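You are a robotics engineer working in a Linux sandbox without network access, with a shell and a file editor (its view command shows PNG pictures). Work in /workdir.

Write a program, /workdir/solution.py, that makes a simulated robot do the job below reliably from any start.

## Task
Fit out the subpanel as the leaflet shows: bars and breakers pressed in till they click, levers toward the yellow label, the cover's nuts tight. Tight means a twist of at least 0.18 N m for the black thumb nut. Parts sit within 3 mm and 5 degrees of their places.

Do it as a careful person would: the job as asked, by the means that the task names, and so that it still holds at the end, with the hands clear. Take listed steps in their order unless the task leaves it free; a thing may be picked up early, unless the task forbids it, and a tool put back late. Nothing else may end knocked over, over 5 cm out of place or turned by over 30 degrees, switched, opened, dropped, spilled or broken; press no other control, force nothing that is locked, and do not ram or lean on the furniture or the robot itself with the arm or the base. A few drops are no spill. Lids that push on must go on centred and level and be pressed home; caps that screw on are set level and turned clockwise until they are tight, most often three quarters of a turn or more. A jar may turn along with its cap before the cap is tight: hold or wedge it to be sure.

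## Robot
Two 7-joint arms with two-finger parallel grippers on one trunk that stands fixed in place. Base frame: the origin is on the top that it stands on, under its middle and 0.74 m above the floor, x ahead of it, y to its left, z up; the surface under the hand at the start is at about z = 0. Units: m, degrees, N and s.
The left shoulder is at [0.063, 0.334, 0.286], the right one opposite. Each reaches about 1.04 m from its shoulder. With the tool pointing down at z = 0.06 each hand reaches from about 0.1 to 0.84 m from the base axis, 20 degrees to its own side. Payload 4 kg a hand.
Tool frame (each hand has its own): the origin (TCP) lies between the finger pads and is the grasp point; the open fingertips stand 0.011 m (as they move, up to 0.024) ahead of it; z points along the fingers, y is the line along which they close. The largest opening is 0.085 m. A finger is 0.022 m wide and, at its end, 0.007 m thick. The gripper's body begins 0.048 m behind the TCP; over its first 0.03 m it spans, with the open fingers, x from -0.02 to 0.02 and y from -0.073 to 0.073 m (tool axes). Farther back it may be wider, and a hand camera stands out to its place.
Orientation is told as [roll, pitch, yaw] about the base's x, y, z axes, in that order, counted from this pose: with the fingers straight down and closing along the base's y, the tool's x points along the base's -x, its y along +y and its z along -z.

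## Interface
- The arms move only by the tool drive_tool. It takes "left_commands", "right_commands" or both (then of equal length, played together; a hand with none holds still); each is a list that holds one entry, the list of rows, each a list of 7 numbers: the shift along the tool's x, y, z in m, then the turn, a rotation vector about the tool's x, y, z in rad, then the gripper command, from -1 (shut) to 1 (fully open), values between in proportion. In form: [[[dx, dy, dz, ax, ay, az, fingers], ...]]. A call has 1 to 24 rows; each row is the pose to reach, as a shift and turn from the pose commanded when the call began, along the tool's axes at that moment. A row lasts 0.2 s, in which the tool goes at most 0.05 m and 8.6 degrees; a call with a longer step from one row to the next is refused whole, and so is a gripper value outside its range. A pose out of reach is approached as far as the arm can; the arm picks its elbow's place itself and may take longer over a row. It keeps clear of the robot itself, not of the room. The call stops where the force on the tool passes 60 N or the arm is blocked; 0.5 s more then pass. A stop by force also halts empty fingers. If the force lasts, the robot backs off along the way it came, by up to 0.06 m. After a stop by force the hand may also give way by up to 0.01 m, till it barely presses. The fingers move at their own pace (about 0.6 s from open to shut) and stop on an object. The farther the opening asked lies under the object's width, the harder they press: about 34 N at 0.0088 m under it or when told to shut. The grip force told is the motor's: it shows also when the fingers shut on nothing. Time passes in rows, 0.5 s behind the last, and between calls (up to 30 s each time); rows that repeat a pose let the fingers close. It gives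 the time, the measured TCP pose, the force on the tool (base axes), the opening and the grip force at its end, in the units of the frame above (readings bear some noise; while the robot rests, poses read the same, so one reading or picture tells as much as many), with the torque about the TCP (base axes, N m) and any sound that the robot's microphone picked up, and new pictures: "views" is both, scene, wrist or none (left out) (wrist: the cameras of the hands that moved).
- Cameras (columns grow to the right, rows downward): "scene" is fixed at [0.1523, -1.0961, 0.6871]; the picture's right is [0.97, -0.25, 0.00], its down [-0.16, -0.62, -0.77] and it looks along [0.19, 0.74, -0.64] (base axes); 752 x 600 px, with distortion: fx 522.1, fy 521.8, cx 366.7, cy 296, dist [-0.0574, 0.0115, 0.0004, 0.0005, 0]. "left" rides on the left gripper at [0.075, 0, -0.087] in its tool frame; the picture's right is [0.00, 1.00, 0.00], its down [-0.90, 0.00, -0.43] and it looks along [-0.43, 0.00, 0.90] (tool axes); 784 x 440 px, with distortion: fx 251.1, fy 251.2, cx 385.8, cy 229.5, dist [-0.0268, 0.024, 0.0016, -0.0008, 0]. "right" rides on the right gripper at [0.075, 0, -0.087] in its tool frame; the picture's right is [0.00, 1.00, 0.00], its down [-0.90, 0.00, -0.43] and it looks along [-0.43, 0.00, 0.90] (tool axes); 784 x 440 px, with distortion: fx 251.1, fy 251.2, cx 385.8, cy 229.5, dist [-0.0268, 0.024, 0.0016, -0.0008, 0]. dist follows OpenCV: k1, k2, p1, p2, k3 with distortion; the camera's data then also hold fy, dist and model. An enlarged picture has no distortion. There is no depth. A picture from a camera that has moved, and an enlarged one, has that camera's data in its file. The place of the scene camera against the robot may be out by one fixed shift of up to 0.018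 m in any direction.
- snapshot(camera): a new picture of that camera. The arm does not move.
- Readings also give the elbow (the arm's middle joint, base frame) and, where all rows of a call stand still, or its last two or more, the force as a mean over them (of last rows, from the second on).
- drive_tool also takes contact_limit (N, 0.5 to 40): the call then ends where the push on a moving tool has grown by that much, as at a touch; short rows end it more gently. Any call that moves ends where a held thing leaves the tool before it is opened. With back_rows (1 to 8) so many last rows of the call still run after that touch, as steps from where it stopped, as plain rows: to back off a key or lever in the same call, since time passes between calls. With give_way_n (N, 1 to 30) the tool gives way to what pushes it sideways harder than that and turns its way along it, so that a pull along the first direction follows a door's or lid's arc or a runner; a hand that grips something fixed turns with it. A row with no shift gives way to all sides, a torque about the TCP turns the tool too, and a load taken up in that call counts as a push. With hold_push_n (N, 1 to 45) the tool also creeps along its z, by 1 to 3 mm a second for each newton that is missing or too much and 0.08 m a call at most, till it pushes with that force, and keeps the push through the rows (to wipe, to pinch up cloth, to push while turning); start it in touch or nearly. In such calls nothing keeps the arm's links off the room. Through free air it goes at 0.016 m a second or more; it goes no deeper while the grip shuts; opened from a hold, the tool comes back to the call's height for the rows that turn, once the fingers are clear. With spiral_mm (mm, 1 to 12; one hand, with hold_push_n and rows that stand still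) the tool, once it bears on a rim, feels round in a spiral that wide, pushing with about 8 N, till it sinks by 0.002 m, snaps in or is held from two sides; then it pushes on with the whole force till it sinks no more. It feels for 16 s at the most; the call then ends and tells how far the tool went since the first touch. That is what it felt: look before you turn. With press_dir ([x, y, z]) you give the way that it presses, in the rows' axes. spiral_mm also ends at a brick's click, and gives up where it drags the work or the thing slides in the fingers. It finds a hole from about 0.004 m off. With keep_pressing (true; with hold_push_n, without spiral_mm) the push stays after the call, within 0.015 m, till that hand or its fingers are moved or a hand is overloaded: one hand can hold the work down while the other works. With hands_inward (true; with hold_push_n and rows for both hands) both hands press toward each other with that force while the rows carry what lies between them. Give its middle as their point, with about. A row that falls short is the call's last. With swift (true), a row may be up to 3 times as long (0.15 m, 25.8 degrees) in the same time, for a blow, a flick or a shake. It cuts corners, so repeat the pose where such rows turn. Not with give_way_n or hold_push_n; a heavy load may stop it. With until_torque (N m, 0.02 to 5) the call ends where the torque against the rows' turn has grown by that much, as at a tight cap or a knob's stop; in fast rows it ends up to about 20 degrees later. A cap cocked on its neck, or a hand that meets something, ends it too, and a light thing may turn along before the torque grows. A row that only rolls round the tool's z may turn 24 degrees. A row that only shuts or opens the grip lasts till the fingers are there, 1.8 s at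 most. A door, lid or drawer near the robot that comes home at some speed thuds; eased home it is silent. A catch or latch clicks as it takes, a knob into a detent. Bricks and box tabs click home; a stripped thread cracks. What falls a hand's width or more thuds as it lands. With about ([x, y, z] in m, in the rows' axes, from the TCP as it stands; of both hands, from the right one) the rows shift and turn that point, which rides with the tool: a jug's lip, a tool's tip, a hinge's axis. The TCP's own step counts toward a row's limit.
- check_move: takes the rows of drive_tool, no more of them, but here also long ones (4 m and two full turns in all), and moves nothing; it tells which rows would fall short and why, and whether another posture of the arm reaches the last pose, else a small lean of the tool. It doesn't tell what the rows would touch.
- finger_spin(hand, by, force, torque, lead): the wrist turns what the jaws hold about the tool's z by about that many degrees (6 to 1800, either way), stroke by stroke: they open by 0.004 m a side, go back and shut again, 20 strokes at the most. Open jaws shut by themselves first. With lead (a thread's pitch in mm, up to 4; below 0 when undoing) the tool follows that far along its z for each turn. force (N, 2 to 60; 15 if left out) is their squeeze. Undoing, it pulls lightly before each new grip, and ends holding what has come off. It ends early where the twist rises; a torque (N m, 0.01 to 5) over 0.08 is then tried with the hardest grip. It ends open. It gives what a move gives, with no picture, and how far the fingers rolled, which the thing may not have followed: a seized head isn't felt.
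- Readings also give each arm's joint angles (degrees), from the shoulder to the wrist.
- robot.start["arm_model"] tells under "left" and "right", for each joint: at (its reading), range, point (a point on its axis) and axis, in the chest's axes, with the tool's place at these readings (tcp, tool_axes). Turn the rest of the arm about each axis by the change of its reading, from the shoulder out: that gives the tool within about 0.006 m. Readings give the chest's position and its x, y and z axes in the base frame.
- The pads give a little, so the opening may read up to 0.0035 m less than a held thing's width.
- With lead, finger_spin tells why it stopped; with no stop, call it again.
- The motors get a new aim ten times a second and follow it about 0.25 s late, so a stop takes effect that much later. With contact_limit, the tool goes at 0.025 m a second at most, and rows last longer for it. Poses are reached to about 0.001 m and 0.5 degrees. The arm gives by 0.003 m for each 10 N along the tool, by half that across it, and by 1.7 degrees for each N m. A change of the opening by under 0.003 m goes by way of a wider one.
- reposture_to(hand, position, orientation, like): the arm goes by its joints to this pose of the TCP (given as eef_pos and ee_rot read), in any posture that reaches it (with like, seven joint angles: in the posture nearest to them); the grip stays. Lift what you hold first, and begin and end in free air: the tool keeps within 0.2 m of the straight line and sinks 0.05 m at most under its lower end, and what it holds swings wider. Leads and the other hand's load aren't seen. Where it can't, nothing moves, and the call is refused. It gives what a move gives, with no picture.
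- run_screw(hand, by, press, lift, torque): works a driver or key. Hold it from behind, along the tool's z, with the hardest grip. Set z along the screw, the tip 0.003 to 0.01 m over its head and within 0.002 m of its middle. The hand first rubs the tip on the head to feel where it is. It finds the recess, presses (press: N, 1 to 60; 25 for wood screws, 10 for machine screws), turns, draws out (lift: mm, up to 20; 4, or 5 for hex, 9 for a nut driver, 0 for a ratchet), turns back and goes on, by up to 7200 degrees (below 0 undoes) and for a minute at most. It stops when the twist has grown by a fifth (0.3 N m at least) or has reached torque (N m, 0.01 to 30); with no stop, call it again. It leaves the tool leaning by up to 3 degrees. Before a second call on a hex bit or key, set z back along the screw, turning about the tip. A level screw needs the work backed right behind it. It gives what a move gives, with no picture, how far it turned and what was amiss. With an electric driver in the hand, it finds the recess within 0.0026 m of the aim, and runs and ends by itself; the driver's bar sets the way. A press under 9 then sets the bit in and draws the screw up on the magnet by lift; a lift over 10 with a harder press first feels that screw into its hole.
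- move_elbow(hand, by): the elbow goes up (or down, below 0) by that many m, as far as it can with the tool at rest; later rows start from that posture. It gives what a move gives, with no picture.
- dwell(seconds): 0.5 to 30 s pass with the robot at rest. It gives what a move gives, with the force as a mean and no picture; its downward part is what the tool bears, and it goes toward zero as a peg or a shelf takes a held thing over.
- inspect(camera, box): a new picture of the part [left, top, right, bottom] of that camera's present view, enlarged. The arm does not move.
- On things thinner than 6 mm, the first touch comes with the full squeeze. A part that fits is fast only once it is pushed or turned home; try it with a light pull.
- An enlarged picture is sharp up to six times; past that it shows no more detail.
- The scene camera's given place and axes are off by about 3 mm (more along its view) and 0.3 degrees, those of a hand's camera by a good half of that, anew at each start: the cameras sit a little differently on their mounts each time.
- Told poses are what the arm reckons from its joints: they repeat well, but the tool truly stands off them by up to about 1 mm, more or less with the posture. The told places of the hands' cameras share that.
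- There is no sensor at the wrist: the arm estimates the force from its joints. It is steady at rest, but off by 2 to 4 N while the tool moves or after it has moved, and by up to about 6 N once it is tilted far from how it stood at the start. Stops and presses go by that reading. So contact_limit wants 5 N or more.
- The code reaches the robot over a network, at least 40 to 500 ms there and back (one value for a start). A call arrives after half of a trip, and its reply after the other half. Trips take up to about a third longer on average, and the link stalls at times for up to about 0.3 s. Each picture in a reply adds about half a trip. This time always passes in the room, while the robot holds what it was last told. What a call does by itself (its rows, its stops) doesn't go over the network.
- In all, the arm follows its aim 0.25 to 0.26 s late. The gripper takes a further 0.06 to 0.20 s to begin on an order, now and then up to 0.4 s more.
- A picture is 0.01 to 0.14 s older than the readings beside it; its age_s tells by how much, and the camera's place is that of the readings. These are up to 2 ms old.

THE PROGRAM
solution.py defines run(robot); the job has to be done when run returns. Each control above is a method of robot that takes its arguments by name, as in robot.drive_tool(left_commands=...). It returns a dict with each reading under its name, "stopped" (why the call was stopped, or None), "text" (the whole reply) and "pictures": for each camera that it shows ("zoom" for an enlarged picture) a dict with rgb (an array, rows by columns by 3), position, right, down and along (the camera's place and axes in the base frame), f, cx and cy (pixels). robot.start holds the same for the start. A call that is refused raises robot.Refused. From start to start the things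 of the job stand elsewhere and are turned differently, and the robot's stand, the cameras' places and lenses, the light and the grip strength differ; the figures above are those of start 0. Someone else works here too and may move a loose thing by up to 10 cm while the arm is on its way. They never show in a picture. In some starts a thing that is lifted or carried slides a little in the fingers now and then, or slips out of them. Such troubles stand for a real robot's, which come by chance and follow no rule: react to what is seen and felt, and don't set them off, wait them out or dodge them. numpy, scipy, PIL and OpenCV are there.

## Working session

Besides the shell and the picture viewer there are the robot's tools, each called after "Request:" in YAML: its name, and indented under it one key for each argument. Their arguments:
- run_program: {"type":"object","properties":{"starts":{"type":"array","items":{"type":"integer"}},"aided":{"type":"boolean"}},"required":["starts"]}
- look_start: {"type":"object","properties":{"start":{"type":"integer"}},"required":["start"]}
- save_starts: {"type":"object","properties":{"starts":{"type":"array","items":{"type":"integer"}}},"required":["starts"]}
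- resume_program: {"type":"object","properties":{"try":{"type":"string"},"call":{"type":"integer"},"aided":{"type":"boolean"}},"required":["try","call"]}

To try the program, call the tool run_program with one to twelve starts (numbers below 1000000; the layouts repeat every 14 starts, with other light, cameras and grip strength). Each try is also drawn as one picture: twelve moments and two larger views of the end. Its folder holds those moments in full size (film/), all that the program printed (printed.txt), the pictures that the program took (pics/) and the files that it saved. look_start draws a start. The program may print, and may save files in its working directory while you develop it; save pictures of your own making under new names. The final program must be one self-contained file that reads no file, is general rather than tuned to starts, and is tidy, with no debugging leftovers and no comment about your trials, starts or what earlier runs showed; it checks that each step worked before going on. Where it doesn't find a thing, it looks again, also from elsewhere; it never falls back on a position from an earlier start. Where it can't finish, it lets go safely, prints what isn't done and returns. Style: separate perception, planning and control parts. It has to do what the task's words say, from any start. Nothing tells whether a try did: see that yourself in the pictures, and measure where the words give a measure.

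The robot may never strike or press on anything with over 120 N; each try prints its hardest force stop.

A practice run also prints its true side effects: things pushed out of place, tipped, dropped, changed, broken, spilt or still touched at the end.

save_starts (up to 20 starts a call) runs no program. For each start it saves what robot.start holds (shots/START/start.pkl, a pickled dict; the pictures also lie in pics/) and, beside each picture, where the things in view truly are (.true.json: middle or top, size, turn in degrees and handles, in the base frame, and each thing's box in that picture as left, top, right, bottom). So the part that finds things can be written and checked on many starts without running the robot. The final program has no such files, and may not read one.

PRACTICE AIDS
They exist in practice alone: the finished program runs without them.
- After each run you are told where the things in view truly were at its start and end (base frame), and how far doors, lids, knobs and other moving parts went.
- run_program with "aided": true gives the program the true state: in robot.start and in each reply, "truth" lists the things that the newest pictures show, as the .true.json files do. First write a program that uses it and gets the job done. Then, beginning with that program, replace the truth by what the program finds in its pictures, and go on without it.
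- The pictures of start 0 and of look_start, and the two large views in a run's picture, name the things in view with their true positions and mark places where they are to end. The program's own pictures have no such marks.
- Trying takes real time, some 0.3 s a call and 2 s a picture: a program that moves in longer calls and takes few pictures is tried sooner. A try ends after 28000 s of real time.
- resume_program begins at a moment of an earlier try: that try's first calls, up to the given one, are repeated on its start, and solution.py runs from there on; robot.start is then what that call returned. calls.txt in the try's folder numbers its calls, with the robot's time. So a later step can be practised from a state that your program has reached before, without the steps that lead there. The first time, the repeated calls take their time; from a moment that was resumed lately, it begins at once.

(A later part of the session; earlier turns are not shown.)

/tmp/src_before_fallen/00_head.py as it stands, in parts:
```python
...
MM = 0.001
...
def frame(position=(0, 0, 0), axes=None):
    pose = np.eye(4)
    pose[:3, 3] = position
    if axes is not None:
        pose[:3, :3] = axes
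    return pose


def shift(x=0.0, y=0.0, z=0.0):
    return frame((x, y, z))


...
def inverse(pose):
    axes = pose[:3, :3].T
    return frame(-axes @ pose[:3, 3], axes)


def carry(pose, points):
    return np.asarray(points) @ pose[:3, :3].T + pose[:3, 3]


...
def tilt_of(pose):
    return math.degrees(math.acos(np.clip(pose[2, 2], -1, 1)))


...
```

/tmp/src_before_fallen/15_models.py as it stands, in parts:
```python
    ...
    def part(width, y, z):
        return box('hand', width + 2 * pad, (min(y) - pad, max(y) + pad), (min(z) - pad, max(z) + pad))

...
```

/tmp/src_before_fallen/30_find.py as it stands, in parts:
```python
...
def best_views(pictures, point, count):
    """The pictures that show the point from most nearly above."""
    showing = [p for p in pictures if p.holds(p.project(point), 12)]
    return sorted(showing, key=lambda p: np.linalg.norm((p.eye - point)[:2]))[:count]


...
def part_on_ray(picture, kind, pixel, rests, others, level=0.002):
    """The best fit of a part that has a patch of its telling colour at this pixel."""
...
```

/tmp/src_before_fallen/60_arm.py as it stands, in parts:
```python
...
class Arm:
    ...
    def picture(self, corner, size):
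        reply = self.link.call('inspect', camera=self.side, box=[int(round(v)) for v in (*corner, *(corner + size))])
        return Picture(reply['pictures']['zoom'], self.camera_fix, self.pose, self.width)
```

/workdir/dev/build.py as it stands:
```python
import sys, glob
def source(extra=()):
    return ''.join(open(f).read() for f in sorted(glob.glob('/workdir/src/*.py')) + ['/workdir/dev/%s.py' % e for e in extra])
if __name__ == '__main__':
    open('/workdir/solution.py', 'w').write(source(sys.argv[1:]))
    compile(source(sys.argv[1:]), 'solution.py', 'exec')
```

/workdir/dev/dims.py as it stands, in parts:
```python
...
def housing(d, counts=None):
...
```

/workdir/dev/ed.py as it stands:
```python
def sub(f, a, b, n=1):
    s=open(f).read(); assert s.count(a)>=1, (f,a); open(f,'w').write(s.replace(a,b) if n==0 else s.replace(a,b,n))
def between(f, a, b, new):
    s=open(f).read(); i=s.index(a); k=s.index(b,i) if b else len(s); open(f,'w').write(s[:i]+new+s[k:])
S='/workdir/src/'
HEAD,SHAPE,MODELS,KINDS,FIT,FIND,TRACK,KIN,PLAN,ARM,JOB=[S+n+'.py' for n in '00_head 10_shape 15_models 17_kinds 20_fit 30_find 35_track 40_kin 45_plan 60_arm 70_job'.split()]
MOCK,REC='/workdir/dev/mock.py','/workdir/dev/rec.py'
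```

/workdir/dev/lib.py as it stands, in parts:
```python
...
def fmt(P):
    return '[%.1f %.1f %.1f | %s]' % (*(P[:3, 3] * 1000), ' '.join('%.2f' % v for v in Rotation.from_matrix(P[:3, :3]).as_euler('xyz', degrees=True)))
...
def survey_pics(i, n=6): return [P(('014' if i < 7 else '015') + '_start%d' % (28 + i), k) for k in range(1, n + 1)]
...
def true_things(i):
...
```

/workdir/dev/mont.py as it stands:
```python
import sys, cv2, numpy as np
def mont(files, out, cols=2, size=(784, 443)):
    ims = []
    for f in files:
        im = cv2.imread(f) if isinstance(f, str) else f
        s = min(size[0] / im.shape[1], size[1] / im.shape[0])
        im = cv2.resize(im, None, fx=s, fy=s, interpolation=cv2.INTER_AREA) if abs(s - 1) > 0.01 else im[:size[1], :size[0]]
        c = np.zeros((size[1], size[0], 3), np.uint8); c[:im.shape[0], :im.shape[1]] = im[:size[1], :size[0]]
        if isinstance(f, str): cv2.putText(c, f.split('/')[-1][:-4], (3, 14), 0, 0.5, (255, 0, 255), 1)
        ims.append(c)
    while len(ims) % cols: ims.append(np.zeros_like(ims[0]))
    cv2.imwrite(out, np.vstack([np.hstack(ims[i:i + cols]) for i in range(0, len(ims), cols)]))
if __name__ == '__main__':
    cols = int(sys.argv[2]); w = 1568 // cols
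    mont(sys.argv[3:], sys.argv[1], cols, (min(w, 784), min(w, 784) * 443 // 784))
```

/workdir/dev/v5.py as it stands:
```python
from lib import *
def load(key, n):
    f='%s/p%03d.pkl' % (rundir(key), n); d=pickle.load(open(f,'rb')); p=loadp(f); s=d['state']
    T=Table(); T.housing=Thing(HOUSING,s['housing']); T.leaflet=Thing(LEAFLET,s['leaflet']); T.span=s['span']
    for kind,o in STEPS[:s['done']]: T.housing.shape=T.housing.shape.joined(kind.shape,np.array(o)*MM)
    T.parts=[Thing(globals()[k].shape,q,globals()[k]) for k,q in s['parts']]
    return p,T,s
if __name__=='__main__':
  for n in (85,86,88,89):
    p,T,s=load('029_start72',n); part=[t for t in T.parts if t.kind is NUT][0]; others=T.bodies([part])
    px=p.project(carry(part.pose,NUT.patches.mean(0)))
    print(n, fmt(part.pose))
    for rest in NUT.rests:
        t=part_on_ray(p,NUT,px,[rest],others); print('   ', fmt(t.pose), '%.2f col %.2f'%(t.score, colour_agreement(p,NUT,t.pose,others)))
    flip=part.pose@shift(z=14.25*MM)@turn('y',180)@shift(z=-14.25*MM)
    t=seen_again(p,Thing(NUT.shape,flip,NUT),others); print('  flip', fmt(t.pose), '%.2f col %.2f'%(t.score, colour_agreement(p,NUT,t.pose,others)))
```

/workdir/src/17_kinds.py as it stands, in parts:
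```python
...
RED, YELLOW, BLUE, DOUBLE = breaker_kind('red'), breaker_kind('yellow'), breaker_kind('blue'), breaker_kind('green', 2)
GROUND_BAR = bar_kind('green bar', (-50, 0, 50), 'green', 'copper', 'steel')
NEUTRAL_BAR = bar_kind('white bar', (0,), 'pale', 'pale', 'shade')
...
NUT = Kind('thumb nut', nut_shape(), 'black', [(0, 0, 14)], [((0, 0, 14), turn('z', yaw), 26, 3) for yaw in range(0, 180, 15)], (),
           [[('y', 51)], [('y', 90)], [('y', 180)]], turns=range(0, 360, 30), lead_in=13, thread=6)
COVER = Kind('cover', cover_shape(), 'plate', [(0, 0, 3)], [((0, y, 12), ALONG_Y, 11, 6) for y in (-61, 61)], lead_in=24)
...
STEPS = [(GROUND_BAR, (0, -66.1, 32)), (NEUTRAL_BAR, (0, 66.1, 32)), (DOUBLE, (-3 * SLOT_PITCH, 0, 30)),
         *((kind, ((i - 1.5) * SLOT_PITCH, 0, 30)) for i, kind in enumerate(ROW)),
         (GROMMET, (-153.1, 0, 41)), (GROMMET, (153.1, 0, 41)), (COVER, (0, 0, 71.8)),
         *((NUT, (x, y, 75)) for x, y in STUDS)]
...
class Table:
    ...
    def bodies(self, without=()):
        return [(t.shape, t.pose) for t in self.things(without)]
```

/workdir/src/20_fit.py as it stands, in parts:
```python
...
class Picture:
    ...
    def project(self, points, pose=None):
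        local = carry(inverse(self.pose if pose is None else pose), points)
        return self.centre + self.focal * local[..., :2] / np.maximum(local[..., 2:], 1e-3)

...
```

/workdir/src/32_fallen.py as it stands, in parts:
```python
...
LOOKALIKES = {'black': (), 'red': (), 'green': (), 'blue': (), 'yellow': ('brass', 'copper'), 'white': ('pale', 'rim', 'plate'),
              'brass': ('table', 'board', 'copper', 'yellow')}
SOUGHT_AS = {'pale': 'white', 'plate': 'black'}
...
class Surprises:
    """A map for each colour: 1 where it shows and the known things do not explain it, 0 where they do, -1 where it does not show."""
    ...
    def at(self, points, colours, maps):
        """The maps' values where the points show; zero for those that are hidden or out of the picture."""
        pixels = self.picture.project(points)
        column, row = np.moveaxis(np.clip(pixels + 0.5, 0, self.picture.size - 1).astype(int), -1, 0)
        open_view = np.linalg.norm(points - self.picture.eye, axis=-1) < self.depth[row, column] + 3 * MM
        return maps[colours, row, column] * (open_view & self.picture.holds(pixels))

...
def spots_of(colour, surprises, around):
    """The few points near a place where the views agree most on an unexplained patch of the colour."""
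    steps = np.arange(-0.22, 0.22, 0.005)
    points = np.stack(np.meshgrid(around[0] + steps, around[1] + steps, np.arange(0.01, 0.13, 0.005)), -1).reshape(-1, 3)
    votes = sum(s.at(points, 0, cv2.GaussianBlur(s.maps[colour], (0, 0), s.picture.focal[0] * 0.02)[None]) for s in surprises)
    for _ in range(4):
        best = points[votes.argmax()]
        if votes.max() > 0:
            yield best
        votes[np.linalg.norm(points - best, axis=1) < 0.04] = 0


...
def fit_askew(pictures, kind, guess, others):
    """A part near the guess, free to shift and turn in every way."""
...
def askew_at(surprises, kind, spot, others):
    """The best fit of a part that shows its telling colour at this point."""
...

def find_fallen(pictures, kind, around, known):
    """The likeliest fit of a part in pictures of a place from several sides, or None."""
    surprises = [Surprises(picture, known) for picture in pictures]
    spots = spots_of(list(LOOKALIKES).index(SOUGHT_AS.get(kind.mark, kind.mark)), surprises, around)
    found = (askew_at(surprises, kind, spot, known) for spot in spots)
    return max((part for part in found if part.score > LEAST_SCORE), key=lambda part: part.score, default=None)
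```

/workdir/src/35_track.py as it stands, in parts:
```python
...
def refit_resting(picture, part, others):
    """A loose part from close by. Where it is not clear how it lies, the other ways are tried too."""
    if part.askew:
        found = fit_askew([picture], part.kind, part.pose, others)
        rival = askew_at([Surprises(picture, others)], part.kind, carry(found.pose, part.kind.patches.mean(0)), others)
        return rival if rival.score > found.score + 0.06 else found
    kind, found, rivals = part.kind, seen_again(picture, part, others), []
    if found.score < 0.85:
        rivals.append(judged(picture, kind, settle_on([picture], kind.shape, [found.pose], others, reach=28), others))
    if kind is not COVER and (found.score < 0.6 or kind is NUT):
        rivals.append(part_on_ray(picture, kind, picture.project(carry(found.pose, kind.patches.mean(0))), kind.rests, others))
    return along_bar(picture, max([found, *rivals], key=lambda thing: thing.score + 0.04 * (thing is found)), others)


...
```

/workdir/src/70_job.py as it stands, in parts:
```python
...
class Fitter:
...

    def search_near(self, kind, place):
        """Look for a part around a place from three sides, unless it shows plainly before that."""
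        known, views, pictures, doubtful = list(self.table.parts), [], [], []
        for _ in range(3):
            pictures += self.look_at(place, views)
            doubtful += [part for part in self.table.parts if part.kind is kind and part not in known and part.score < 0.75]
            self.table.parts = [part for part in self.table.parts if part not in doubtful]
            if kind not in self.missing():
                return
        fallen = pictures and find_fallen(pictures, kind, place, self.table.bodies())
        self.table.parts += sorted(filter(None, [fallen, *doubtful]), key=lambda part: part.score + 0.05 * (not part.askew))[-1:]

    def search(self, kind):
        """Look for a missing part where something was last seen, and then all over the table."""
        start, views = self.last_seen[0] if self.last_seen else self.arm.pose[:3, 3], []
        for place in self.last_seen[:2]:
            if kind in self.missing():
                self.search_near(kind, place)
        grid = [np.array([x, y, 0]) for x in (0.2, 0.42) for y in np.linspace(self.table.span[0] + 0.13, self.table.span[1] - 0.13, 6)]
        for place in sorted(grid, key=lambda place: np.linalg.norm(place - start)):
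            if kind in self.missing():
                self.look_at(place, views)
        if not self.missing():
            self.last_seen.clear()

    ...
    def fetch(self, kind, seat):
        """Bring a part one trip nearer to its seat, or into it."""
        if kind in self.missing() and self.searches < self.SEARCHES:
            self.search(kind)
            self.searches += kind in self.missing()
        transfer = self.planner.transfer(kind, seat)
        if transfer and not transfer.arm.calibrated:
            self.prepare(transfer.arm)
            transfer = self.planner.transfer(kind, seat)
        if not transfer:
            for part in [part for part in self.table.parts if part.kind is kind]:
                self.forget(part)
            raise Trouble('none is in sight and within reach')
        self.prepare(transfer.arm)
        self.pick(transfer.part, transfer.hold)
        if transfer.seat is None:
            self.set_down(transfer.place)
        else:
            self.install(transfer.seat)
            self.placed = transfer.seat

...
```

View /tmp/a.png

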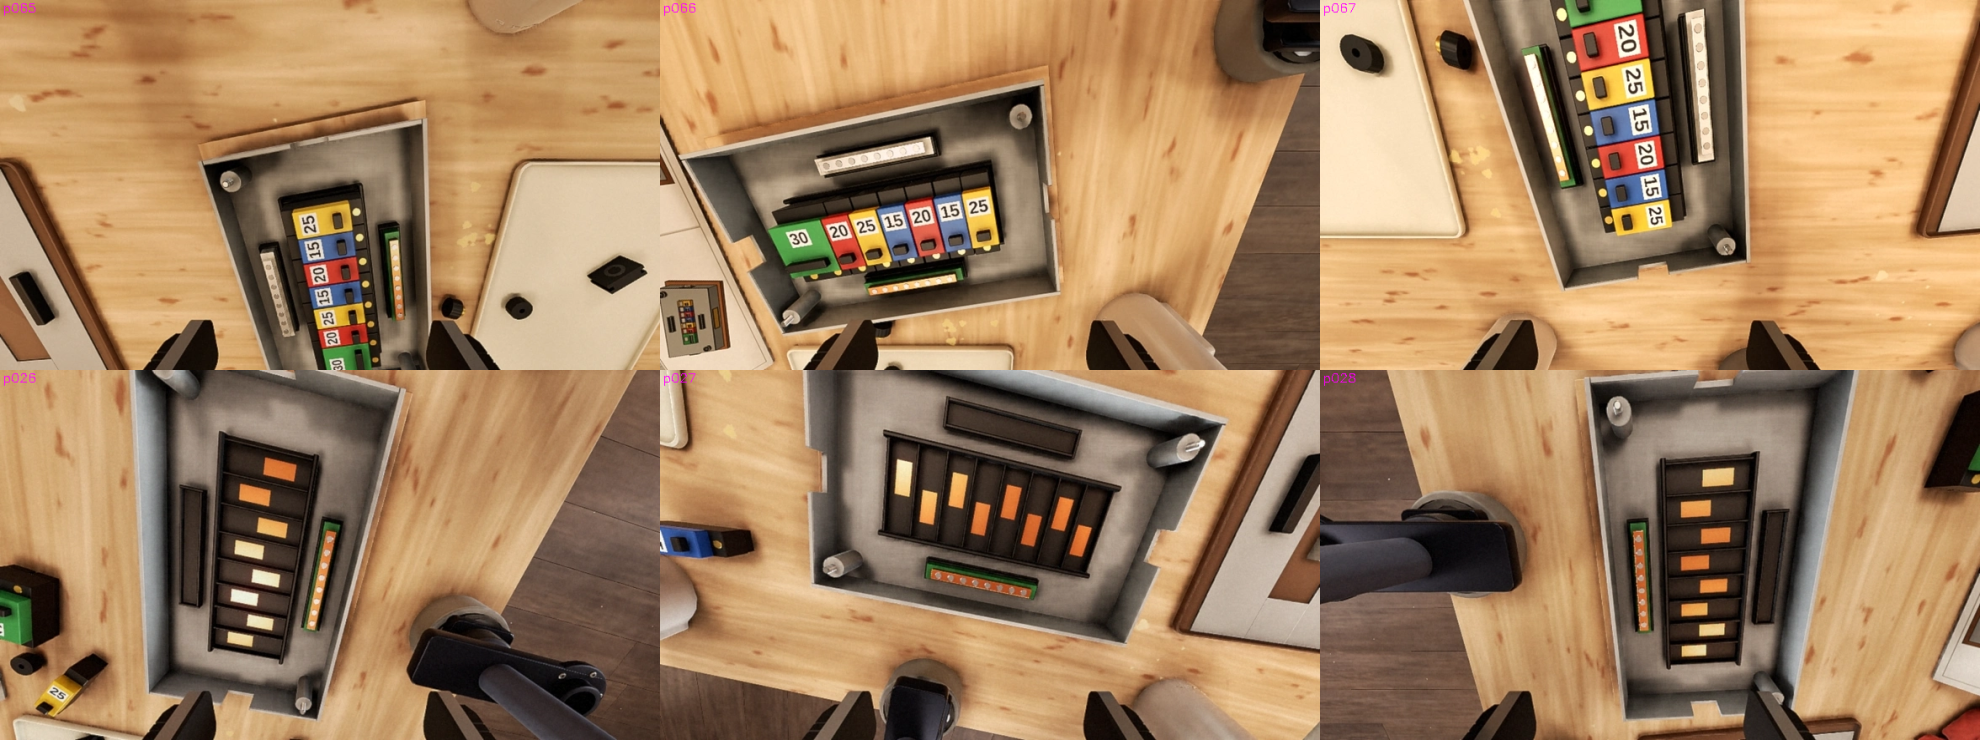

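```bash
cd /workdir; grep -v "stopped: stopped" runs/032_start41/printed.txt | sed -n 22,52p | cut -c1-200;  grep -n -B12 -A6 "heard: pop" runs/032_start16/printed.txt | cut -c1-200; sed -n 1,110p src/20_fit.py
```

```text
 111 c39    resting p10 [155.8 424.7 -1.3 | -0.0 -0.1 -8.5] d [0.9 0.6 -1.1 | 0.0 -0.0 0.0] 0.91 
 119 c42    closer p11 [113.2 435.5 -1.7 | -0.0 -0.1 -0.9] d [-43.7 4.4 -0.3 | 0.0 -0.0 7.6] 0.00 
 123 c45 find p12 
        green bar [98.6 484.2 -0.1 | 0.0 0.0 171.1] 0.84 
green bar: it is not where it was
 123 c45 == green bar ('left', '[98.6 484.2 -0.1 | 0.0 0.0 171.1]', 'relay [410.0 13.5 0.0 | 0.0 0.0 90.0]', 'hold 15 cost 48') (2.0s)
 129 c48    resting p13 [97.6 484.1 -1.0 | -0.0 0.1 171.5] d [0.9 0.3 -0.8 | -0.0 0.1 0.4] 0.95 
 137 c51    closer p14 [97.7 483.9 -0.7 | -0.0 0.1 171.5] d [-0.1 0.1 0.2 | -0.0 0.1 0.0] 0.93 
green bar: it slipped out of the fingers
 153 c60 find p15 
        green bar [126.9 476.4 9.7 | 90.0 0.0 166.3] 0.71 (4.3s)
 165 c63 find p16 
        green bar [126.3 474.9 8.2 | 90.0 -0.0 166.3] 0.70 (4.1s)
 180 c66 find p17 
        green bar [128.4 474.8 7.0 | 90.0 0.0 166.3] 0.78 (4.0s)
solution.py:2246: UserWarning: Gimbal lock detected. Setting third angle to zero since it is not possible to uniquely determine all angles.
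  s = say(r, *a, **k)
 180 c66 == green bar ('left', '[128.4 474.8 7.0 | 90.0 0.0 166.3]', 'relay [318.4 199.6 55.0 | 30.0 90.0 0.0]', 'hold 16 cost 84') (7.9s)
 197 c69    resting p18 [126.8 474.6 5.9 | 90.0 0.0 166.4] d [1.4 -1.0 -0.6 | -0.0 0.1 -0.0] 0.81 
 205 c72    closer p19 [126.9 475.6 5.8 | 90.0 -0.0 165.4] d [0.2 -0.1 1.0 | -0.0 -1.1 0.1] 0.72 
 216 c78    picked w 24.0 (24.0) off [0.6 0.0 0.2 | 0.0 0.0 0.0] 
 226 c82    held p20 [-1.1 0.7 -0.1 | -0.1 0.5 0.3] 0.83 
 240 c88 == green bar ('left', '[318.4 199.6 55.0 | 30.0 90.0 0.0]', 'relay [410.0 -31.5 0.0 | 0.0 0.0 -90.0]', 'hold 14 cost 61') (2.7s)
 253 c92    resting p21 [318.2 199.9 53.7 | -108.4 90.0 -138.3] d [1.3 0.2 -0.3 | -0.1 0.0 -0.0] 0.97 
 261 c95    closer p22 [318.6 199.7 54.3 | 165.4 90.0 135.7] d [-0.5 0.0 0.5 | -0.2 0.0 0.0] 0.77 
 273 c101    picked w 14.1 (14.0) off [0.8 -0.0 -0.0 | 0.0 0.0 0.0] (1.1s)
 282 c105    held p23 [0.1 0.4 0.1 | 0.0 -0.1 0.3] 0.96 
 297 c111 == green bar ('left', '[410.0 -31.5 0.0 | 0.0 0.0 -90.0]', 'seat', 'hold 0 cost 10') 
 303 c114    resting p24 [410.3 -29.7 -2.9 | 0.0 -0.0 -89.8] d [-1.8 0.3 -2.9 | 0.0 -0.0 0.2] 0.85 
 311 c117    closer p25 [410.2 -30.7 -1.1 | 0.0 -0.1 -89.8] d [1.0 -0.1 1.8 | 0.0 -0.1 0.0] 0.89 
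 323 c123    picked w 8.8 (8.4) off [0.3 0.0 0.6 | 0.0 0.0 0.0] (1.3s)
188- 878 c402 == yellow breaker None 
189-yellow breaker: none is in sight and within reach
190- 885 c406 find p88  
191- 892 c409 find p89  
192- 898 c412 find p90  
193- 898 c412 fallen p90 [436.3 188.4 42.7 | 1.0 -49.2 -0.7] 0.54 (17.9s)
194- 898 c412 == yellow breaker ('right', '[436.3 188.4 42.7 | 1.0 -49.2 -0.7]', 'relay [338.0 -4.5 0.0 | 0.0 0.0 90.0]', 'hold 14 cost 72') (8.5s)
195- 940 c419    resting p91 [433.1 191.6 43.5 | 8.0 -53.8 -5.0] d [-1.5 3.3 2.9 | 3.6 -4.7 -2.5] 0.58 (2.7s)
196-yellow breaker: it lies otherwise than it seemed
197- 940 c419 == yellow breaker ('right', '[433.1 191.6 43.5 | 8.0 -53.8 -5.0]', 'relay [338.0 -4.5 0.0 | 0.0 0.0 0.0]', 'hold 7 cost 42') (6.3s)
198- 952 c422    resting p92 [432.0 190.7 41.4 | 5.9 -49.7 -4.3] d [-2.3 -1.1 -0.2 | -1.5 4.1 -0.1] 0.61 (2.6s)
199- 960 c425    closer p93 [430.5 190.9 40.2 | 7.5 -49.9 -6.9] d [-1.9 0.1 0.3 | -0.4 -0.4 -1.7] 0.68 
200: 968 c430      drive_tool  stopped: None | heard: pop | F [2.3, 7.3, -1.0] z 61.5 w 81.2 
201-yellow breaker: the fingers did not close on it as they should
202- 976 c435 find p94  
203- 982 c438 find p95  
204- 993 c441 find p96  
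205- 993 c441 fallen p96 None (22.7s)
206-1021 c444 find p97  

# ======================================================================================================================
# Perception: pictures, and models fitted to their edges
# ======================================================================================================================

class Picture:
    """One picture from a hand's camera. `fix` corrects the told camera pose; the gripper hides a part of the view."""

    PALEST_WOOD = -0.5

    def __init__(self, data, fix, tool, opening):
        self.rgb = np.asarray(data['rgb'])
        self.smooth = cv2.GaussianBlur(self.rgb, (0, 0), 0.7)
        axes = np.array([data['right'], data['down'], data['along']], float).T
        self.told = frame(data['position'], Rotation.from_matrix(axes).as_matrix())
        self.focal = np.array([data['f'], data.get('fy', data['f'])], float)
        self.centre = np.array([data['cx'], data['cy']], float)
        self.size = np.array(self.rgb.shape[1::-1])
        self.fix, self.tool = fix, tool
        self.hand = [(gripper_shape(round(opening / MM), camera=False, pad=1.5), tool)]

    @property
    def pose(self):
        return nudged(self.told, self.fix, self.told)

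    @property
    def eye(self):
        return self.pose[:3, 3]

    def project(self, points, pose=None):
        local = carry(inverse(self.pose if pose is None else pose), points)
        return self.centre + self.focal * local[..., :2] / np.maximum(local[..., 2:], 1e-3)

    def rays(self, pixels):
        flat = (np.asarray(pixels, float).reshape(-1, 2) - self.centre) / self.focal
        return unit(np.c_[flat, np.ones(len(flat))]) @ self.pose[:3, :3].T

    def on_level(self, pixels, z):
        """Where the pixels' rays meet the level z."""
        rays = self.rays(pixels)
        return self.eye + rays * ((z - self.eye[2]) / np.minimum(rays[:, 2], -1e-3))[:, None]

    def holds(self, pixels, border=2):
        return ((pixels > border) & (pixels < self.size - 1 - border)).all(-1)

    def shown(self, bodies):
        """A mask of the pixels in which any of these bodies, or the hand, should show."""
        pixels = np.stack(np.meshgrid(*(np.arange(1.5, n, 4) for n in self.size)), -1)
        depth = cast([*bodies, *self.hand], self.eye, self.rays(pixels))[0].reshape(pixels.shape[:2])
        mask = cv2.dilate(np.isfinite(depth).astype(np.uint8), np.ones((3, 3), np.uint8))
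        return cv2.resize(mask, tuple(self.size.tolist()), interpolation=cv2.INTER_NEAREST) > 0

    def logs(self):
        return np.ascontiguousarray(np.log(self.smooth + np.float32(8)).transpose(2, 0, 1))

    def coolness(self):
        """About zero on wood, higher on white, grey and black, lower in the shadows on wood."""
        cool = self.logs[2] - self.logs[0]
        return cool - min(np.percentile(cool, 25), self.PALEST_WOOD)

    def colours(self):
        """Masks of the colours that tell the parts apart."""
        red, green, blue = self.logs
        exposure = np.percentile(self.smooth.max(2), 80)
        bright = self.smooth.max(2) / exposure
        masks = {'red': (red - green > 0.8) & (green - blue < 0.5), 'green': (green - red > 0.05) & (2 * green - red - blue > 0.35) & (green > blue),
                 'blue': (blue - green > 0.15) & (blue - red > 0.4),
                 'yellow': (green - blue > 0.65) & (red - green < 0.42 * (green - blue)) & (bright > 0.4)}
        plain = ~np.any(list(masks.values()), 0)
        return {**masks, 'black': plain & (bright < np.select([self.coolness > 0.15, self.coolness > 0], [0.5, 0.4], 0.15)),
                'dim': plain & (bright < 0.4), 'pale': (self.coolness > 0.25) & (bright > 0.4),
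                'brass': (red - blue > 0.5) & (bright > 0.5), 'white': (self.coolness > 0.25) & (self.smooth[..., 2] > 0.72 * exposure)}


def sample(image, pixels):
    pixels = pixels.astype(np.float32)
    return cv2.remap(image, pixels[..., 0], pixels[..., 1], cv2.INTER_LINEAR, borderMode=cv2.BORDER_REPLICATE).astype(np.float32)


def cast(bodies, eye, rays):
    """The depth and material that each ray meets first among (shape, pose) pairs."""
    depth, material = np.full(len(rays), np.inf), np.full(len(rays), TABLE)
    for shape, pose in bodies:
        found, kind = shape.cast(carry(inverse(pose), eye), rays @ pose[:3, :3], pose[2, :3])
        material, depth = np.where(found < depth, kind, material), np.minimum(found, depth)
    return depth, material


class Outline:
    """The edge points of a posed shape that a picture should show, each with the change of colour across it."""

    LEAST_CONTRAST = 45

    def __init__(self, picture, shape, pose, others=()):
        self.picture, eye = picture, picture.eye
        local, tangents = shape.edges(carry(inverse(pose), eye))
        index = np.flatnonzero(picture.holds(picture.project(carry(pose, local)), 3))
        points = carry(pose, local[index])
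        reach = np.linalg.norm(points - eye, axis=1)
        rays = unit(points - eye)
        bodies = [(shape, pose), *others, *picture.hand]
        seen = cast(bodies, eye, rays)[0] > reach - 0.4 * MM
        across = np.cross(rays, tangents[index] @ pose[:3, :3].T)
        seen &= np.linalg.norm(across, axis=1) > 0.25
        index, points, reach, rays, across = index[seen], points[seen], reach[seen], rays[seen], unit(across[seen])
        steps = np.array([-2.2, -0.3, 0.3, 2.2])[:, None, None] / picture.focal[0]
        sides = cast(bodies, eye, unit(rays + steps * across).reshape(-1, 3))[1].reshape(4, -1)
```

```bash
cd /workdir/dev; cat lib.py; cat > v26.py <<'E'
from v5 import *
ims = []
for key, ns, col in (('032_start16', (65, 66, 67), 'yellow'), ('032_start41', (26, 27, 28), 'green')):
    for n in ns:
        p, T, s = load(key, n); S = Surprises(p, T.bodies()); m = S.maps[list(LOOKALIKES).index(col)]
        im = (p.rgb[..., ::-1] * 0.4).astype(np.uint8); im[m > 0.5] = (0, 0, 255); im[np.abs(m) < 0.5] = (0, 200, 0); ims.append(im)
rows = [np.hstack([cv2.resize(i, (660, 370), interpolation=cv2.INTER_AREA) for i in ims[k:k+3]]) for k in range(0, 6, 3)]
cv2.imwrite('/tmp/a.png', np.vstack(rows))
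E
python3 v26.py
```

```text
import sys, pickle, glob, json, time
sys.path.insert(0, '/workdir/dev')
from build import source
from mont import mont
exec(compile(source(), 'solution', 'exec'))
def loadp(f, fix=None):
    d = pickle.load(open(f, 'rb'))
    d['rgb'] = cv2.imdecode(d['jpg'], 1)[..., ::-1].copy()
    p = Picture(d, d['fix'] if fix is None else fix, d['tool'], d['width'])
    p.tool = d['tool']; p.side = d['side']; p.width = d['width']; p.name = f
    return p
def rundir(key): return sorted(glob.glob('/workdir/runs/*%s' % key))[-1] if not key[0].isdigit() else sorted(glob.glob('/workdir/runs/%s*' % key))[-1]
def P(key, n, fix=None): return loadp('%s/p%03d.pkl' % (rundir(key), n), fix)
def draw(pic, bodies=(), gamma=1.0, hand=False):
    im = (255 * (pic.rgb[..., ::-1] / 255.) ** gamma).astype(np.uint8).copy()
    for i, (shape, pose) in enumerate(bodies):
        o = Outline(pic, shape, pose, [b for j, b in enumerate(bodies) if j != i])
        for p in o.pixels: cv2.circle(im, tuple(np.round(p * 8).astype(int)), 8, (0, 255, 0), -1, cv2.LINE_AA, 3)
    if hand:
        u, v = np.meshgrid(np.arange(0, 784, 2), np.arange(0, im.shape[0], 2))
        m = np.isfinite(cast(pic.hand, pic.eye, pic.rays(np.stack([u, v], -1).reshape(-1, 2)))[0]).reshape(u.shape).astype(np.uint8)
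        for c in cv2.findContours(m, cv2.RETR_LIST, cv2.CHAIN_APPROX_NONE)[0]: cv2.polylines(im, [c * 2], True, (255, 0, 255))
    cv2.putText(im, pic.name.split('/')[-1][:-4], (3, 14), 0, 0.5, (255, 0, 255), 1)
    return im
def fmt(P):
    return '[%.1f %.1f %.1f | %s]' % (*(P[:3, 3] * 1000), ' '.join('%.2f' % v for v in Rotation.from_matrix(P[:3, :3]).as_euler('xyz', degrees=True)))
def truth(i):
    seen = {}
    for c in ['scene', 'left', 'right']:
        for t in json.load(open(f'/workdir/shots/{i % 14}/pics/000_{c}.true.json'))['things']:
            if 'size' in t: seen[(t['name'], tuple(t['centre']))] = t
    return list(seen.values())
def start(i): return pickle.load(open(f'/workdir/shots/{i % 14}/start.pkl', 'rb'))
def down(x, y, z, yaw): return standing(x, y, z, yaw) @ frame(axes=TOOL_DOWN)
def survey_pics(i, n=6): return [P(('014' if i < 7 else '015') + '_start%d' % (28 + i), k) for k in range(1, n + 1)]
NAMES = {'green double breaker': DOUBLE, 'red breaker': RED, 'yellow breaker': YELLOW, 'blue breaker': BLUE, 'white neutral bar': NEUTRAL_BAR,
         'green ground bar': GROUND_BAR, 'cable grommet': GROMMET, 'black thumb nut': NUT, 'subpanel cover': COVER}
EXTRA = {10: [('black thumb nut', (0.155, 0.088, 0.011), 174)]}
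def true_things(i):
    parts, housing = [], None
    for t in truth(i):
        x, y, z = t['centre']
        if t['name'] == 'subpanel housing': housing = Thing(HOUSING, standing(x, y, 0, t['yaw']))
        if t['name'] in NAMES:
            k = NAMES[t['name']]
            pose = standing(x, y, 0.004 if z - t['size'][2] / 2 > 0.0025 else 0, t['yaw'])
            if t.get('tilt', 0) > 30: pose = standing(x, y, 0.004 if t['tilt'] < 60 else 0, t['yaw'] - 90 if t['tilt'] > 60 else 19) @ k.rests[1 if t['tilt'] < 60 else 2]
            th = Thing(k.shape, pose, k); th.tilt = t.get('tilt', 0)
            if not any(distance(th.pose, o.pose) < 0.002 and o.kind is k for o in parts): parts.append(th)
    return housing, parts
```

View /tmp/a.png

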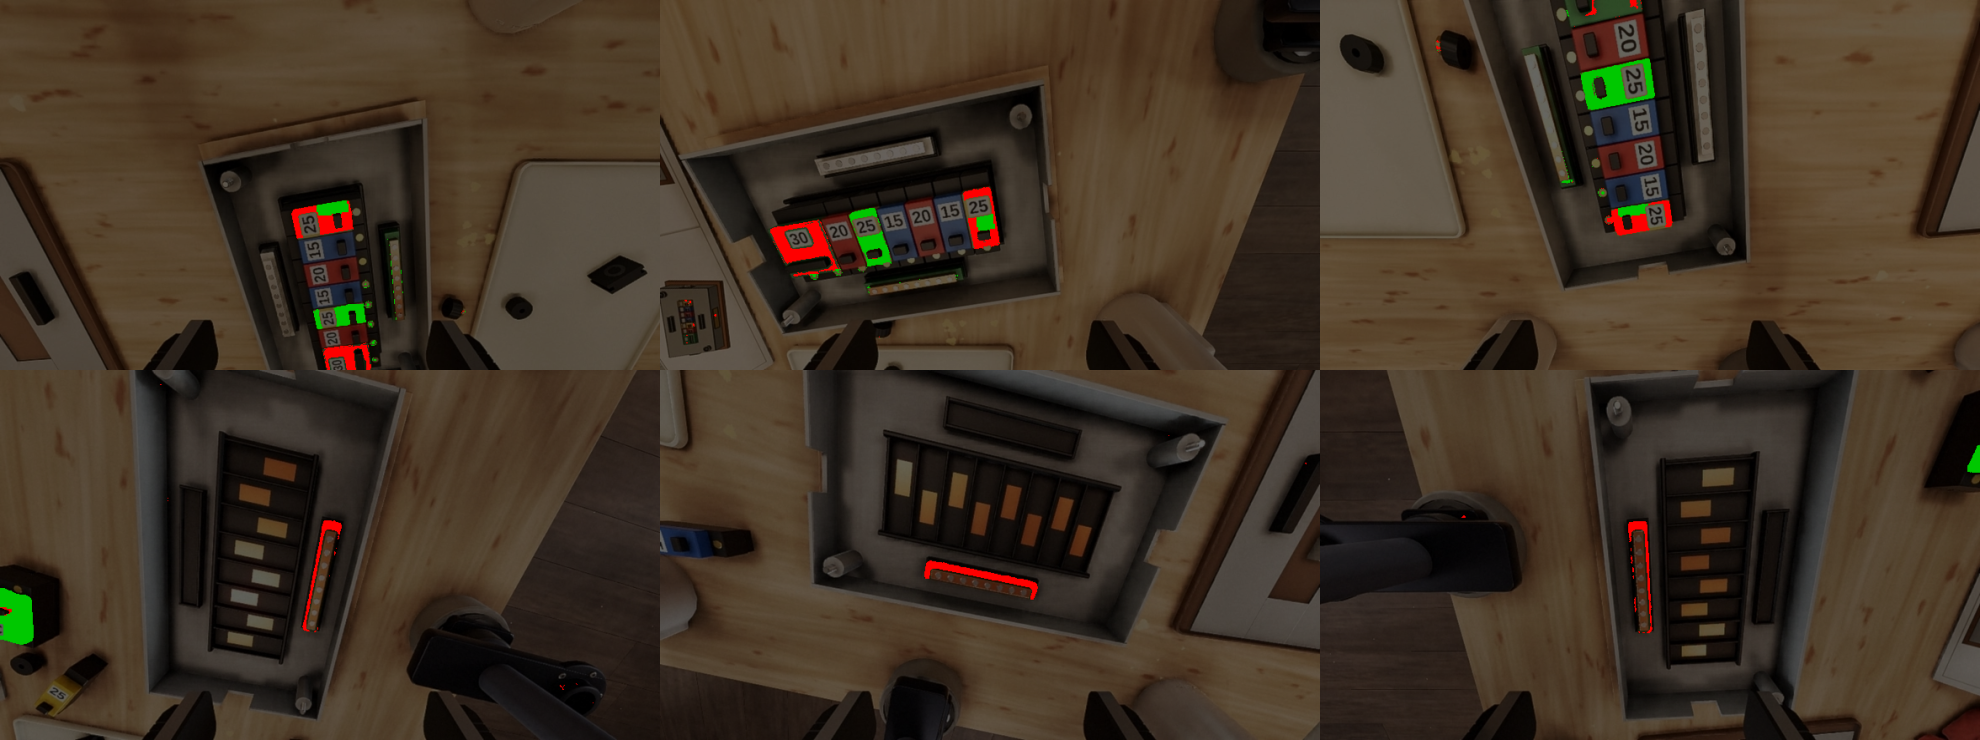

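```bash
cd /workdir; grep -v "stopped: stopped" runs/032_start16/printed.txt | sed -n 1,60p | grep -A7 "white bar" | cut -c1-200; cat dev/t_find.py; cat src/15_models.py | sed -n 1,60p; sed -n 1,118p src/10_shape.py | grep -n -B3 -A25 "def cast"
```

```text
        white bar [438.1 -26.7 6.8 | 90.0 -0.0 158.9] 0.63 (32.1s)
  39 c22 == green bar ('left', '[296.7 492.6 1.8 | -0.0 0.0 89.9]', 'seat', 'hold 0 cost 50') 
  93 c34 calib p9 [346.4 178.8 -0.5 | 0.0 0.0 10.2] 0.96 fix [ 0.1 -1.   2. ] [-0.25 -0.07 -0.06] 
  93 c34 label -1.00 
  93 c34 == green bar ('left', '[296.7 492.6 1.8 | -0.0 0.0 89.9]', 'seat', 'hold 0 cost 35') 
 101 c38    resting p10 [297.0 489.4 2.5 | -0.0 0.1 90.0] d [-3.1 -0.4 0.7 | 0.0 0.0 0.1] 0.96 
 108 c41    closer p11 [297.1 489.4 2.9 | -0.0 0.1 90.0] d [0.0 -0.1 0.4 | -0.0 0.1 0.0] 0.95 
 118 c47    picked w 8.7 (8.4) off [-0.5 0.0 -0.2 | 0.0 0.0 0.0] 
--
 140 c62 == white bar ('right', '[438.1 -26.7 6.8 | 90.0 -0.0 158.9]', 'relay [403.9 -6.1 55.0 | -60.0 90.0 0.0]', 'hold 14 cost 92') (4.2s)
 176 c74 calib p17 [346.7 179.0 -0.5 | -0.0 -0.0 -169.8] 0.96 fix [ 0.6  0.3 -0.1] [-0.02 -0.11  0.09] (1.9s)
 176 c74 == white bar ('right', '[438.1 -26.7 6.8 | 90.0 -0.0 158.9]', 'relay [422.2 4.5 55.0 | -180.0 90.0 0.0]', 'hold 14 cost 83') (5.1s)
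 189 c77    resting p18 [442.7 -14.3 -0.1 | 0.0 0.0 159.1] d [0.2 -6.9 13.1 | -90.0 0.2 -0.0] 0.84 (4.0s)
 189 c78    resting p19 [442.9 -14.4 0.1 | 0.0 0.1 159.1] d [-0.2 -0.0 0.2 | 0.0 0.0 -0.0] 0.83 
white bar: it lies otherwise than it seemed
 189 c78 == white bar ('right', '[442.9 -14.4 0.1 | 0.0 0.1 159.1]', 'seat', 'hold 0 cost 4') 
 198 c81    resting p20 [442.6 -14.2 -0.6 | 0.0 0.1 159.1] d [0.4 -0.1 -0.7 | 0.0 0.0 0.0] 0.86 
 206 c84    closer p21 [442.5 -14.3 -0.6 | 0.0 0.1 159.1] d [-0.0 0.1 0.0 | 0.0 0.0 -0.0] 0.83 
 216 c90    picked w 8.7 (8.4) off [0.7 0.0 0.2 | 0.0 0.0 0.0] (1.2s)
 219 c93    held p22 [-0.4 0.2 -0.1 | 0.0 0.6 0.1] 0.87 
 219 c93    housing p22 [-0.1 0.3 0.1 | -0.0 0.0 0.0] 0.94 
 227 c98    held p23 [-0.9 0.2 0.1 | 0.0 0.6 0.1] 0.86 
 227 c98    housing p23 [-0.1 0.1 0.4 | -0.0 0.0 -0.2] 0.79 
import sys; sys.path.insert(0, '/workdir/dev')
from lib import *
for i in [int(a) for a in sys.argv[1:]]:
    pics = survey_pics(i); H, parts = true_things(i)
    t0 = time.time()
    h = find_housing(pics); l = find_leaflet(pics, [(HOUSING, h.pose)]); t1 = time.time()
    d = inverse(H.pose) @ h.pose
    print(i, 'housing %.2f err %.1f yaw %.1f label %.2f | leaflet %.2f' % (h.score, np.linalg.norm(d[:2, 3]) / MM, yaw_of(d), label_evidence(pics, H.pose), l.score), carry(l.pose, LEAFLET.middle).round(3), round(yaw_of(l.pose)), '%.1fs' % (t1 - t0))
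    T = Table(); T.housing = Thing(HOUSING, h.pose); T.leaflet = Thing(LEAFLET, l.pose); T.span = find_span(pics)
    found = find_parts(pics, [k for k, _ in STEPS], T)
    out = []
    for t in parts:
        m = [f for f in found if np.linalg.norm((f.middle - t.middle)[:2]) < 0.012 and f.kind is t.kind]
        if not m: out.append('MISSING %s %s' % (t.kind.name, t.middle.round(3))); continue
        f = m[0]; found.remove(f)
        dy = (yaw_of(f.pose) - yaw_of(t.pose) + 180) % 360 - 180
        if t.kind.turns != (0,): dy = (dy + 90) % 180 - 90
        if t.kind is NUT: dy = 0
        bad = abs(dy) > 5 or abs(tilt_of(f.pose) - t.tilt) > 10 or np.linalg.norm((f.middle - t.middle)[:2]) > 0.008
        out.append('%s%.2f' % (t.kind.name[:2] + t.kind.name[-1], f.score) + (' (BAD dy %.0f tilt %.0f/%.0f d %.1f)' % (dy, tilt_of(f.pose), t.tilt, np.linalg.norm((f.middle - t.middle)[:2]) / MM) if bad else ''))
    print('   ', np.round(T.span, 2), ' '.join(out), *['EXTRA %s %s %.2f' % (f.kind.name, f.middle.round(3), f.score) for f in found], '%.1fs' % (time.time() - t1))

# The housing's frame: x along the row of slots, left to right as seen from the yellow label, which is on the -y wall.
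SLOT_PITCH, SCREW_SPACING, RIM_HEIGHT, STUD_TOP = 25.4, 12.1, 71.0, 87.0
STUDS = ((-134.2, -74.0), (134.2, 74.0))


def housing_shape():
    solids = [box('board', 340, 224, (0, 19.7)), box('table', 340, 224, (19.7, 20)), box('grey', 309, 193, (20, 24)),
              box('black', 211.5, 76, (24, 29.3))]
    for side, (x, y) in zip((-1, 1), STUDS):
        ends = (side * 155.1, side * 151.1)
        for material, wall, notch in (('grey', (20, 70.7), (20, 44.1)), ('rim', (70.7, RIM_HEIGHT), (44.1, 44.4))):
            solids += [box(material, 310.2, (side * 97.1, side * 93.1), wall), box(material, ends, 31, notch),
                       box(material, ends, (15.5, 93.1), wall), box(material, ends, (-93.1, -15.5), wall)]
        solids += [drum('grey', x, y, 18.2, (24, 70.7)), drum('rim', x, y, 18.2, (70.7, RIM_HEIGHT)),
                   drum('steel', x, y, 6, (RIM_HEIGHT, STUD_TOP - 1)),
                   box('black', 211.5, (side * 38, side * 43.1), (24, 38)),
                   box('black', 117.3, (side * 55.45, side * 76.75), (24, 33.8))]
    for i in range(9):
        x = (i - 4) * SLOT_PITCH
        solids.append(box('black', (x - 0.8, x + 0.8), 76, (29.3, 36)))
    for i in range(8):
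        x, y = (i - 3.5) * SLOT_PITCH, 10 * (-1) ** i
        solids.append(box('copper', (x - 7, x + 7), (y - 14.3, y + 14.3), (29.3, 29.55)))
    return Shape(solids, 5)


def cover_shape():
    solids = []
    for side in (-1, 1):
        solids.append(box('black', 69, (side * 55.5, side * 66.5), (3, 21)))
        for material, z in (('grey', (0, 2.7)), ('plate', (2.7, 3))):
            solids += [box(material, 310, (side * 26.2, side * 97), z), box(material, (side * 103.5, side * 155), 52.4, z)]
    return Shape(solids, 4)


def breaker_shape(colour, poles=1):
    """The lever is toward -y."""
    extra = (poles - 1) * SLOT_PITCH
    solids = [box('black', 22.6 + extra, 74.6, (0, 9)), box('black', 24.5 + extra, 75, (9, 40)),
              box(colour, 24.3 + extra, 49.8, (40, 55)), box('white', 19.2, (4.5, 19.7), (55, 55.1)),
              box('black', 12.2 + extra, (-16.7, -9.7), (55, 65))]
    solids += [drum('brass', (i - (poles - 1) / 2) * SLOT_PITCH, -31.4, 7.1, (40, 40.5)) for i in range(poles)]
    return Shape(solids, 2.5)


def bar_shape(base, strip, screws):
    solids = [drum(screws, (i - 3.5) * SCREW_SPACING, 0, 5.6, (23.6, 24.4)) for i in range(8)]
    return Shape(solids + [box(base, 110, 14, (0, 16)), box(strip, 98.3, 8.4, (16, 23.6))], np.array([3, 0.7, 1.5]))


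def grommet_shape():
    cheeks = [box('black', (side * 2.55, side * 7.6), 40.2, (0, 30)) for side in (-1, 1)]
    rings = [box('black', (side * 7.6, side * 8.3), 16, (8, 22)) for side in (-1, 1)]
    return Shape(cheeks + rings + [box('black', 5.1, 30, (4.5, 30))], 1.5)


def nut_shape():
    return Shape([drum('black', 0, 0, 26.1, (7.5, 21)), drum('brass', 0, 0, 14, (0.05, 7.5)), drum('black', 0, 0, 6, (0, 1))], 1.5)

74-                tangents.append(np.tile(UP, (len(z), 1)))
75-        return np.vstack(points), np.vstack(tangents)
76-
77:    def cast(self, eye, rays, up):
78-        """For unit rays from the eye: how far each goes before it meets the shape, and the material there.
79-
80-        Pale things look pale only on the faces that are turned up.
81-        """
82-        depth, material = np.full(len(rays), np.inf), np.full(len(rays), TABLE)
83-        to_middle = self.middle - eye
84-        close = np.flatnonzero(np.linalg.norm(np.cross(rays, to_middle), axis=1) < self.radius)
85-        if not len(close):
86-            return depth, material
87-        rays = np.where(np.abs(rays[close]) < 1e-9, 1e-9, rays[close])
88-        enter, leave = -np.inf, np.inf
89-        for axis in range(3):
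90-            a = (self.low[:, axis] - eye[axis])[None] / rays[:, axis, None]
91-            b = (self.high[:, axis] - eye[axis])[None] / rays[:, axis, None]
92-            enter, leave = np.maximum(enter, np.minimum(a, b)), np.minimum(leave, np.maximum(a, b))
93-        if self.round.any():
94-            offset = eye[:2] - (self.low + self.high)[self.round, :2] / 2
95-            radius = (self.high - self.low)[self.round, 0] / 2
96-            a, b = (rays[:, :2] ** 2).sum(1)[:, None], rays[:, :2] @ offset.T
97-            square = b * b - a * ((offset ** 2).sum(1) - radius ** 2)
98-            root = np.sqrt(np.maximum(square, 0))
99-            enter[:, self.round] = np.where(square > 0, np.maximum(enter[:, self.round], (-b - root) / a), np.inf)
100-            leave[:, self.round] = np.minimum(leave[:, self.round], (-b + root) / a)
101-        enter = np.where((enter < leave) & (enter > 0), enter, np.inf)
102-        first = enter.argmin(1)
```

```bash
cd /workdir/dev; python3 - <<'E'
from ed import *
FALLEN='/workdir/src/32_fallen.py'
sub(FIT, """        masks = {'red': (red - green > 0.8) & (green - blue < 0.5), 'green': (green - red > 0.05) & (2 * green - red - blue > 0.35) & (green > blue),
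                 'blue': (blue - green > 0.15) & (blue - red > 0.4),
                 'yellow': (green - blue > 0.65) & (red - green < 0.42 * (green - blue)) & (bright > 0.4)}
""", """        masks = {'red': (red - green > 0.8) & (green - blue < 0.5),
                 'green': (green - red > 0.05) & (2 * green - red - blue > 0.35) & (green > blue),
                 'blue': (blue - green > 0.15) & (blue - red > 0.4),
                 'yellow': (green - blue > 0.65) & (red - green < 0.42 * (green - blue)) & (green - red < 0.2) & (bright > 0.4)}
""")
sub(FALLEN, """    votes = sum(s.at(points, 0, cv2.GaussianBlur(s.maps[colour], (0, 0), s.picture.focal[0] * 0.02)[None]) for s in surprises)
    for _ in range(4):
        best = points[votes.argmax()]
        if votes.max() > 0:
""", """    votes = sum(s.at(points, 0, cv2.GaussianBlur(s.maps[colour].clip(0), (0, 0), s.picture.focal[0] * 0.02)[None]) ** 0.5 for s in surprises)
    for _ in range(4):
        best = points[votes.argmax()]
        if votes.max() > 0.9:
""")
between(FALLEN, 'def find_fallen', None, '') if False else None
s=open(FALLEN).read()
i=s.index('def find_fallen')
s=s[:i]+'''def find_fallen(pictures, kind, around, seated, known):
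    """The likeliest fit of a part in pictures of a place from several sides, or None. It may have dropped into its seat."""
    if (in_seat := fit_askew(pictures, kind, seated @ shift(z=kind.thread), known)).score > 0.82:
        return in_seat
    surprises = [Surprises(picture, known) for picture in pictures]
    spots = spots_of(list(LOOKALIKES).index(SOUGHT_AS.get(kind.mark, kind.mark)), surprises, around)
    best = max([in_seat, *(askew_at(surprises, kind, spot, known) for spot in spots)], key=lambda part: part.score)
    return best if best.score > 0.7 else None
'''
open(FALLEN,'w').write(s)
sub(JOB, "def search_near(self, kind, place):", "def search_near(self, kind, seat, place):")
sub(JOB, "find_fallen(pictures, kind, place, self.table.bodies())", "find_fallen(pictures, kind, place, self.table.housing.pose @ seat, self.table.bodies())")
sub(JOB, "def search(self, kind):", "def search(self, kind, seat):")
sub(JOB, "self.search_near(kind, place)", "self.search_near(kind, seat, place)")
sub(JOB, "            self.search(kind)\n", "            self.search(kind, seat)\n")
sub(TRACK, "(found.score < 0.6 or kind is NUT)", "(found.score < 0.6 or kind is NUT or tilt_of(part.pose) > 15)")
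E
cat > v27.py <<'E'
from v5 import *
import sys
cases = [('032_start16', (65, 66, 67), YELLOW, 8), ('032_start41', (26, 27, 28), GROUND_BAR, 0), ('032_start16', (45, 46, 47), BLUE, 5), ('032_start3', (24, 25, 26), DOUBLE, 2), ('032_start3', (52, 53, 54), RED, 6), ('032_start3', (91, 92, 93), COVER, 11)]
for key, ns, kind, step in cases[int(sys.argv[1])::2]:
    ps = [load(key, n)[0] for n in ns]; _, T, s = load(key, ns[-1]); seated = T.housing.pose @ frame(np.array(STEPS[step][1]) * MM)
    for guess in (seated, shift(x=0.3) @ seated):
        t0 = time.time(); r = find_fallen(ps, kind, seated[:3, 3], guess, T.bodies())
        print(key, kind.name, r and (fmt(inverse(seated) @ r.pose), round(r.score, 2)), '%.1fs' % (time.time() - t0), flush=True)
E
export OMP_NUM_THREADS=1; (python3 v27.py 0 &  python3 v27.py 1; wait)
cat > v28.py <<'E'
from lib import *
for i in range(int(sys.argv[1]), 14, 2):
    pics = survey_pics(i); H, parts = true_things(i); bar = [t for t in parts if t.kind is NEUTRAL_BAR][0]
    known = [(H.shape, H.pose)] + [(t.shape, t.pose) for t in parts if t is not bar]
    out = []
    for p in best_views(pics, bar.middle, 2):
        px = p.project(carry(bar.pose, (0, 0, 0.018)))
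        out.append('%.2f/%.2f' % tuple(part_on_ray(p, NEUTRAL_BAR, px, r, known).score for r in (NEUTRAL_BAR.rests[:1], NEUTRAL_BAR.rests[1:])))
    print(i, *out, flush=True)
E
(python3 v28.py 0 & python3 v28.py 1; wait)
```

```text
032_start16 yellow breaker ('[-0.2 -0.0 -1.0 | 0.06 -0.60 -0.04]', 0.94) 0.5s
032_start41 green bar ('[0.1 0.1 0.5 | -0.13 -0.14 -0.10]', 0.81) 19.7s
032_start16 yellow breaker None 22.8s
032_start16 blue breaker ('[-0.1 -0.4 -1.0 | -0.47 0.30 0.34]', 0.9) 0.4s
032_start41 green bar None 18.8s
032_start3 green breaker ('[0.6 1.2 0.3 | 0.43 -0.66 0.30]', 0.91) 0.5s
032_start16 blue breaker ('[-0.1 -0.6 -0.9 | -0.65 0.29 0.35]', 0.9) 23.5s
032_start3 red breaker ('[0.1 -0.2 0.8 | -0.19 -0.36 -0.13]', 0.92) 0.4s
032_start3 green breaker ('[0.7 1.3 0.3 | 0.57 -0.73 0.30]', 0.91) 25.8s
032_start3 cover ('[-0.1 0.1 -0.8 | -0.16 0.11 -0.42]', 0.89) 3.0s
032_start3 red breaker None 22.1s
032_start3 cover ('[-0.1 0.1 -0.8 | -0.16 0.11 -0.41]', 0.89) 92.8s
0 0.91/0.56
1 0.51/0.68 0.56/0.73
2 0.62/0.73 0.57/0.67
3 0.67/0.57 0.70/0.69
4 0.90/0.50 0.76/0.66
5 0.71/0.57 0.58/0.66
6 0.42/0.55 0.52/0.62
7 0.74/0.63 0.50/0.49
8 0.75/0.59 0.60/0.63
9 0.79/0.58 0.30/0.55
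10 0.95/0.62
11 0.94/0.65 0.64/0.68
12 0.48/0.56 0.59/0.63
13 0.96/0.66 0.33/0.64
```

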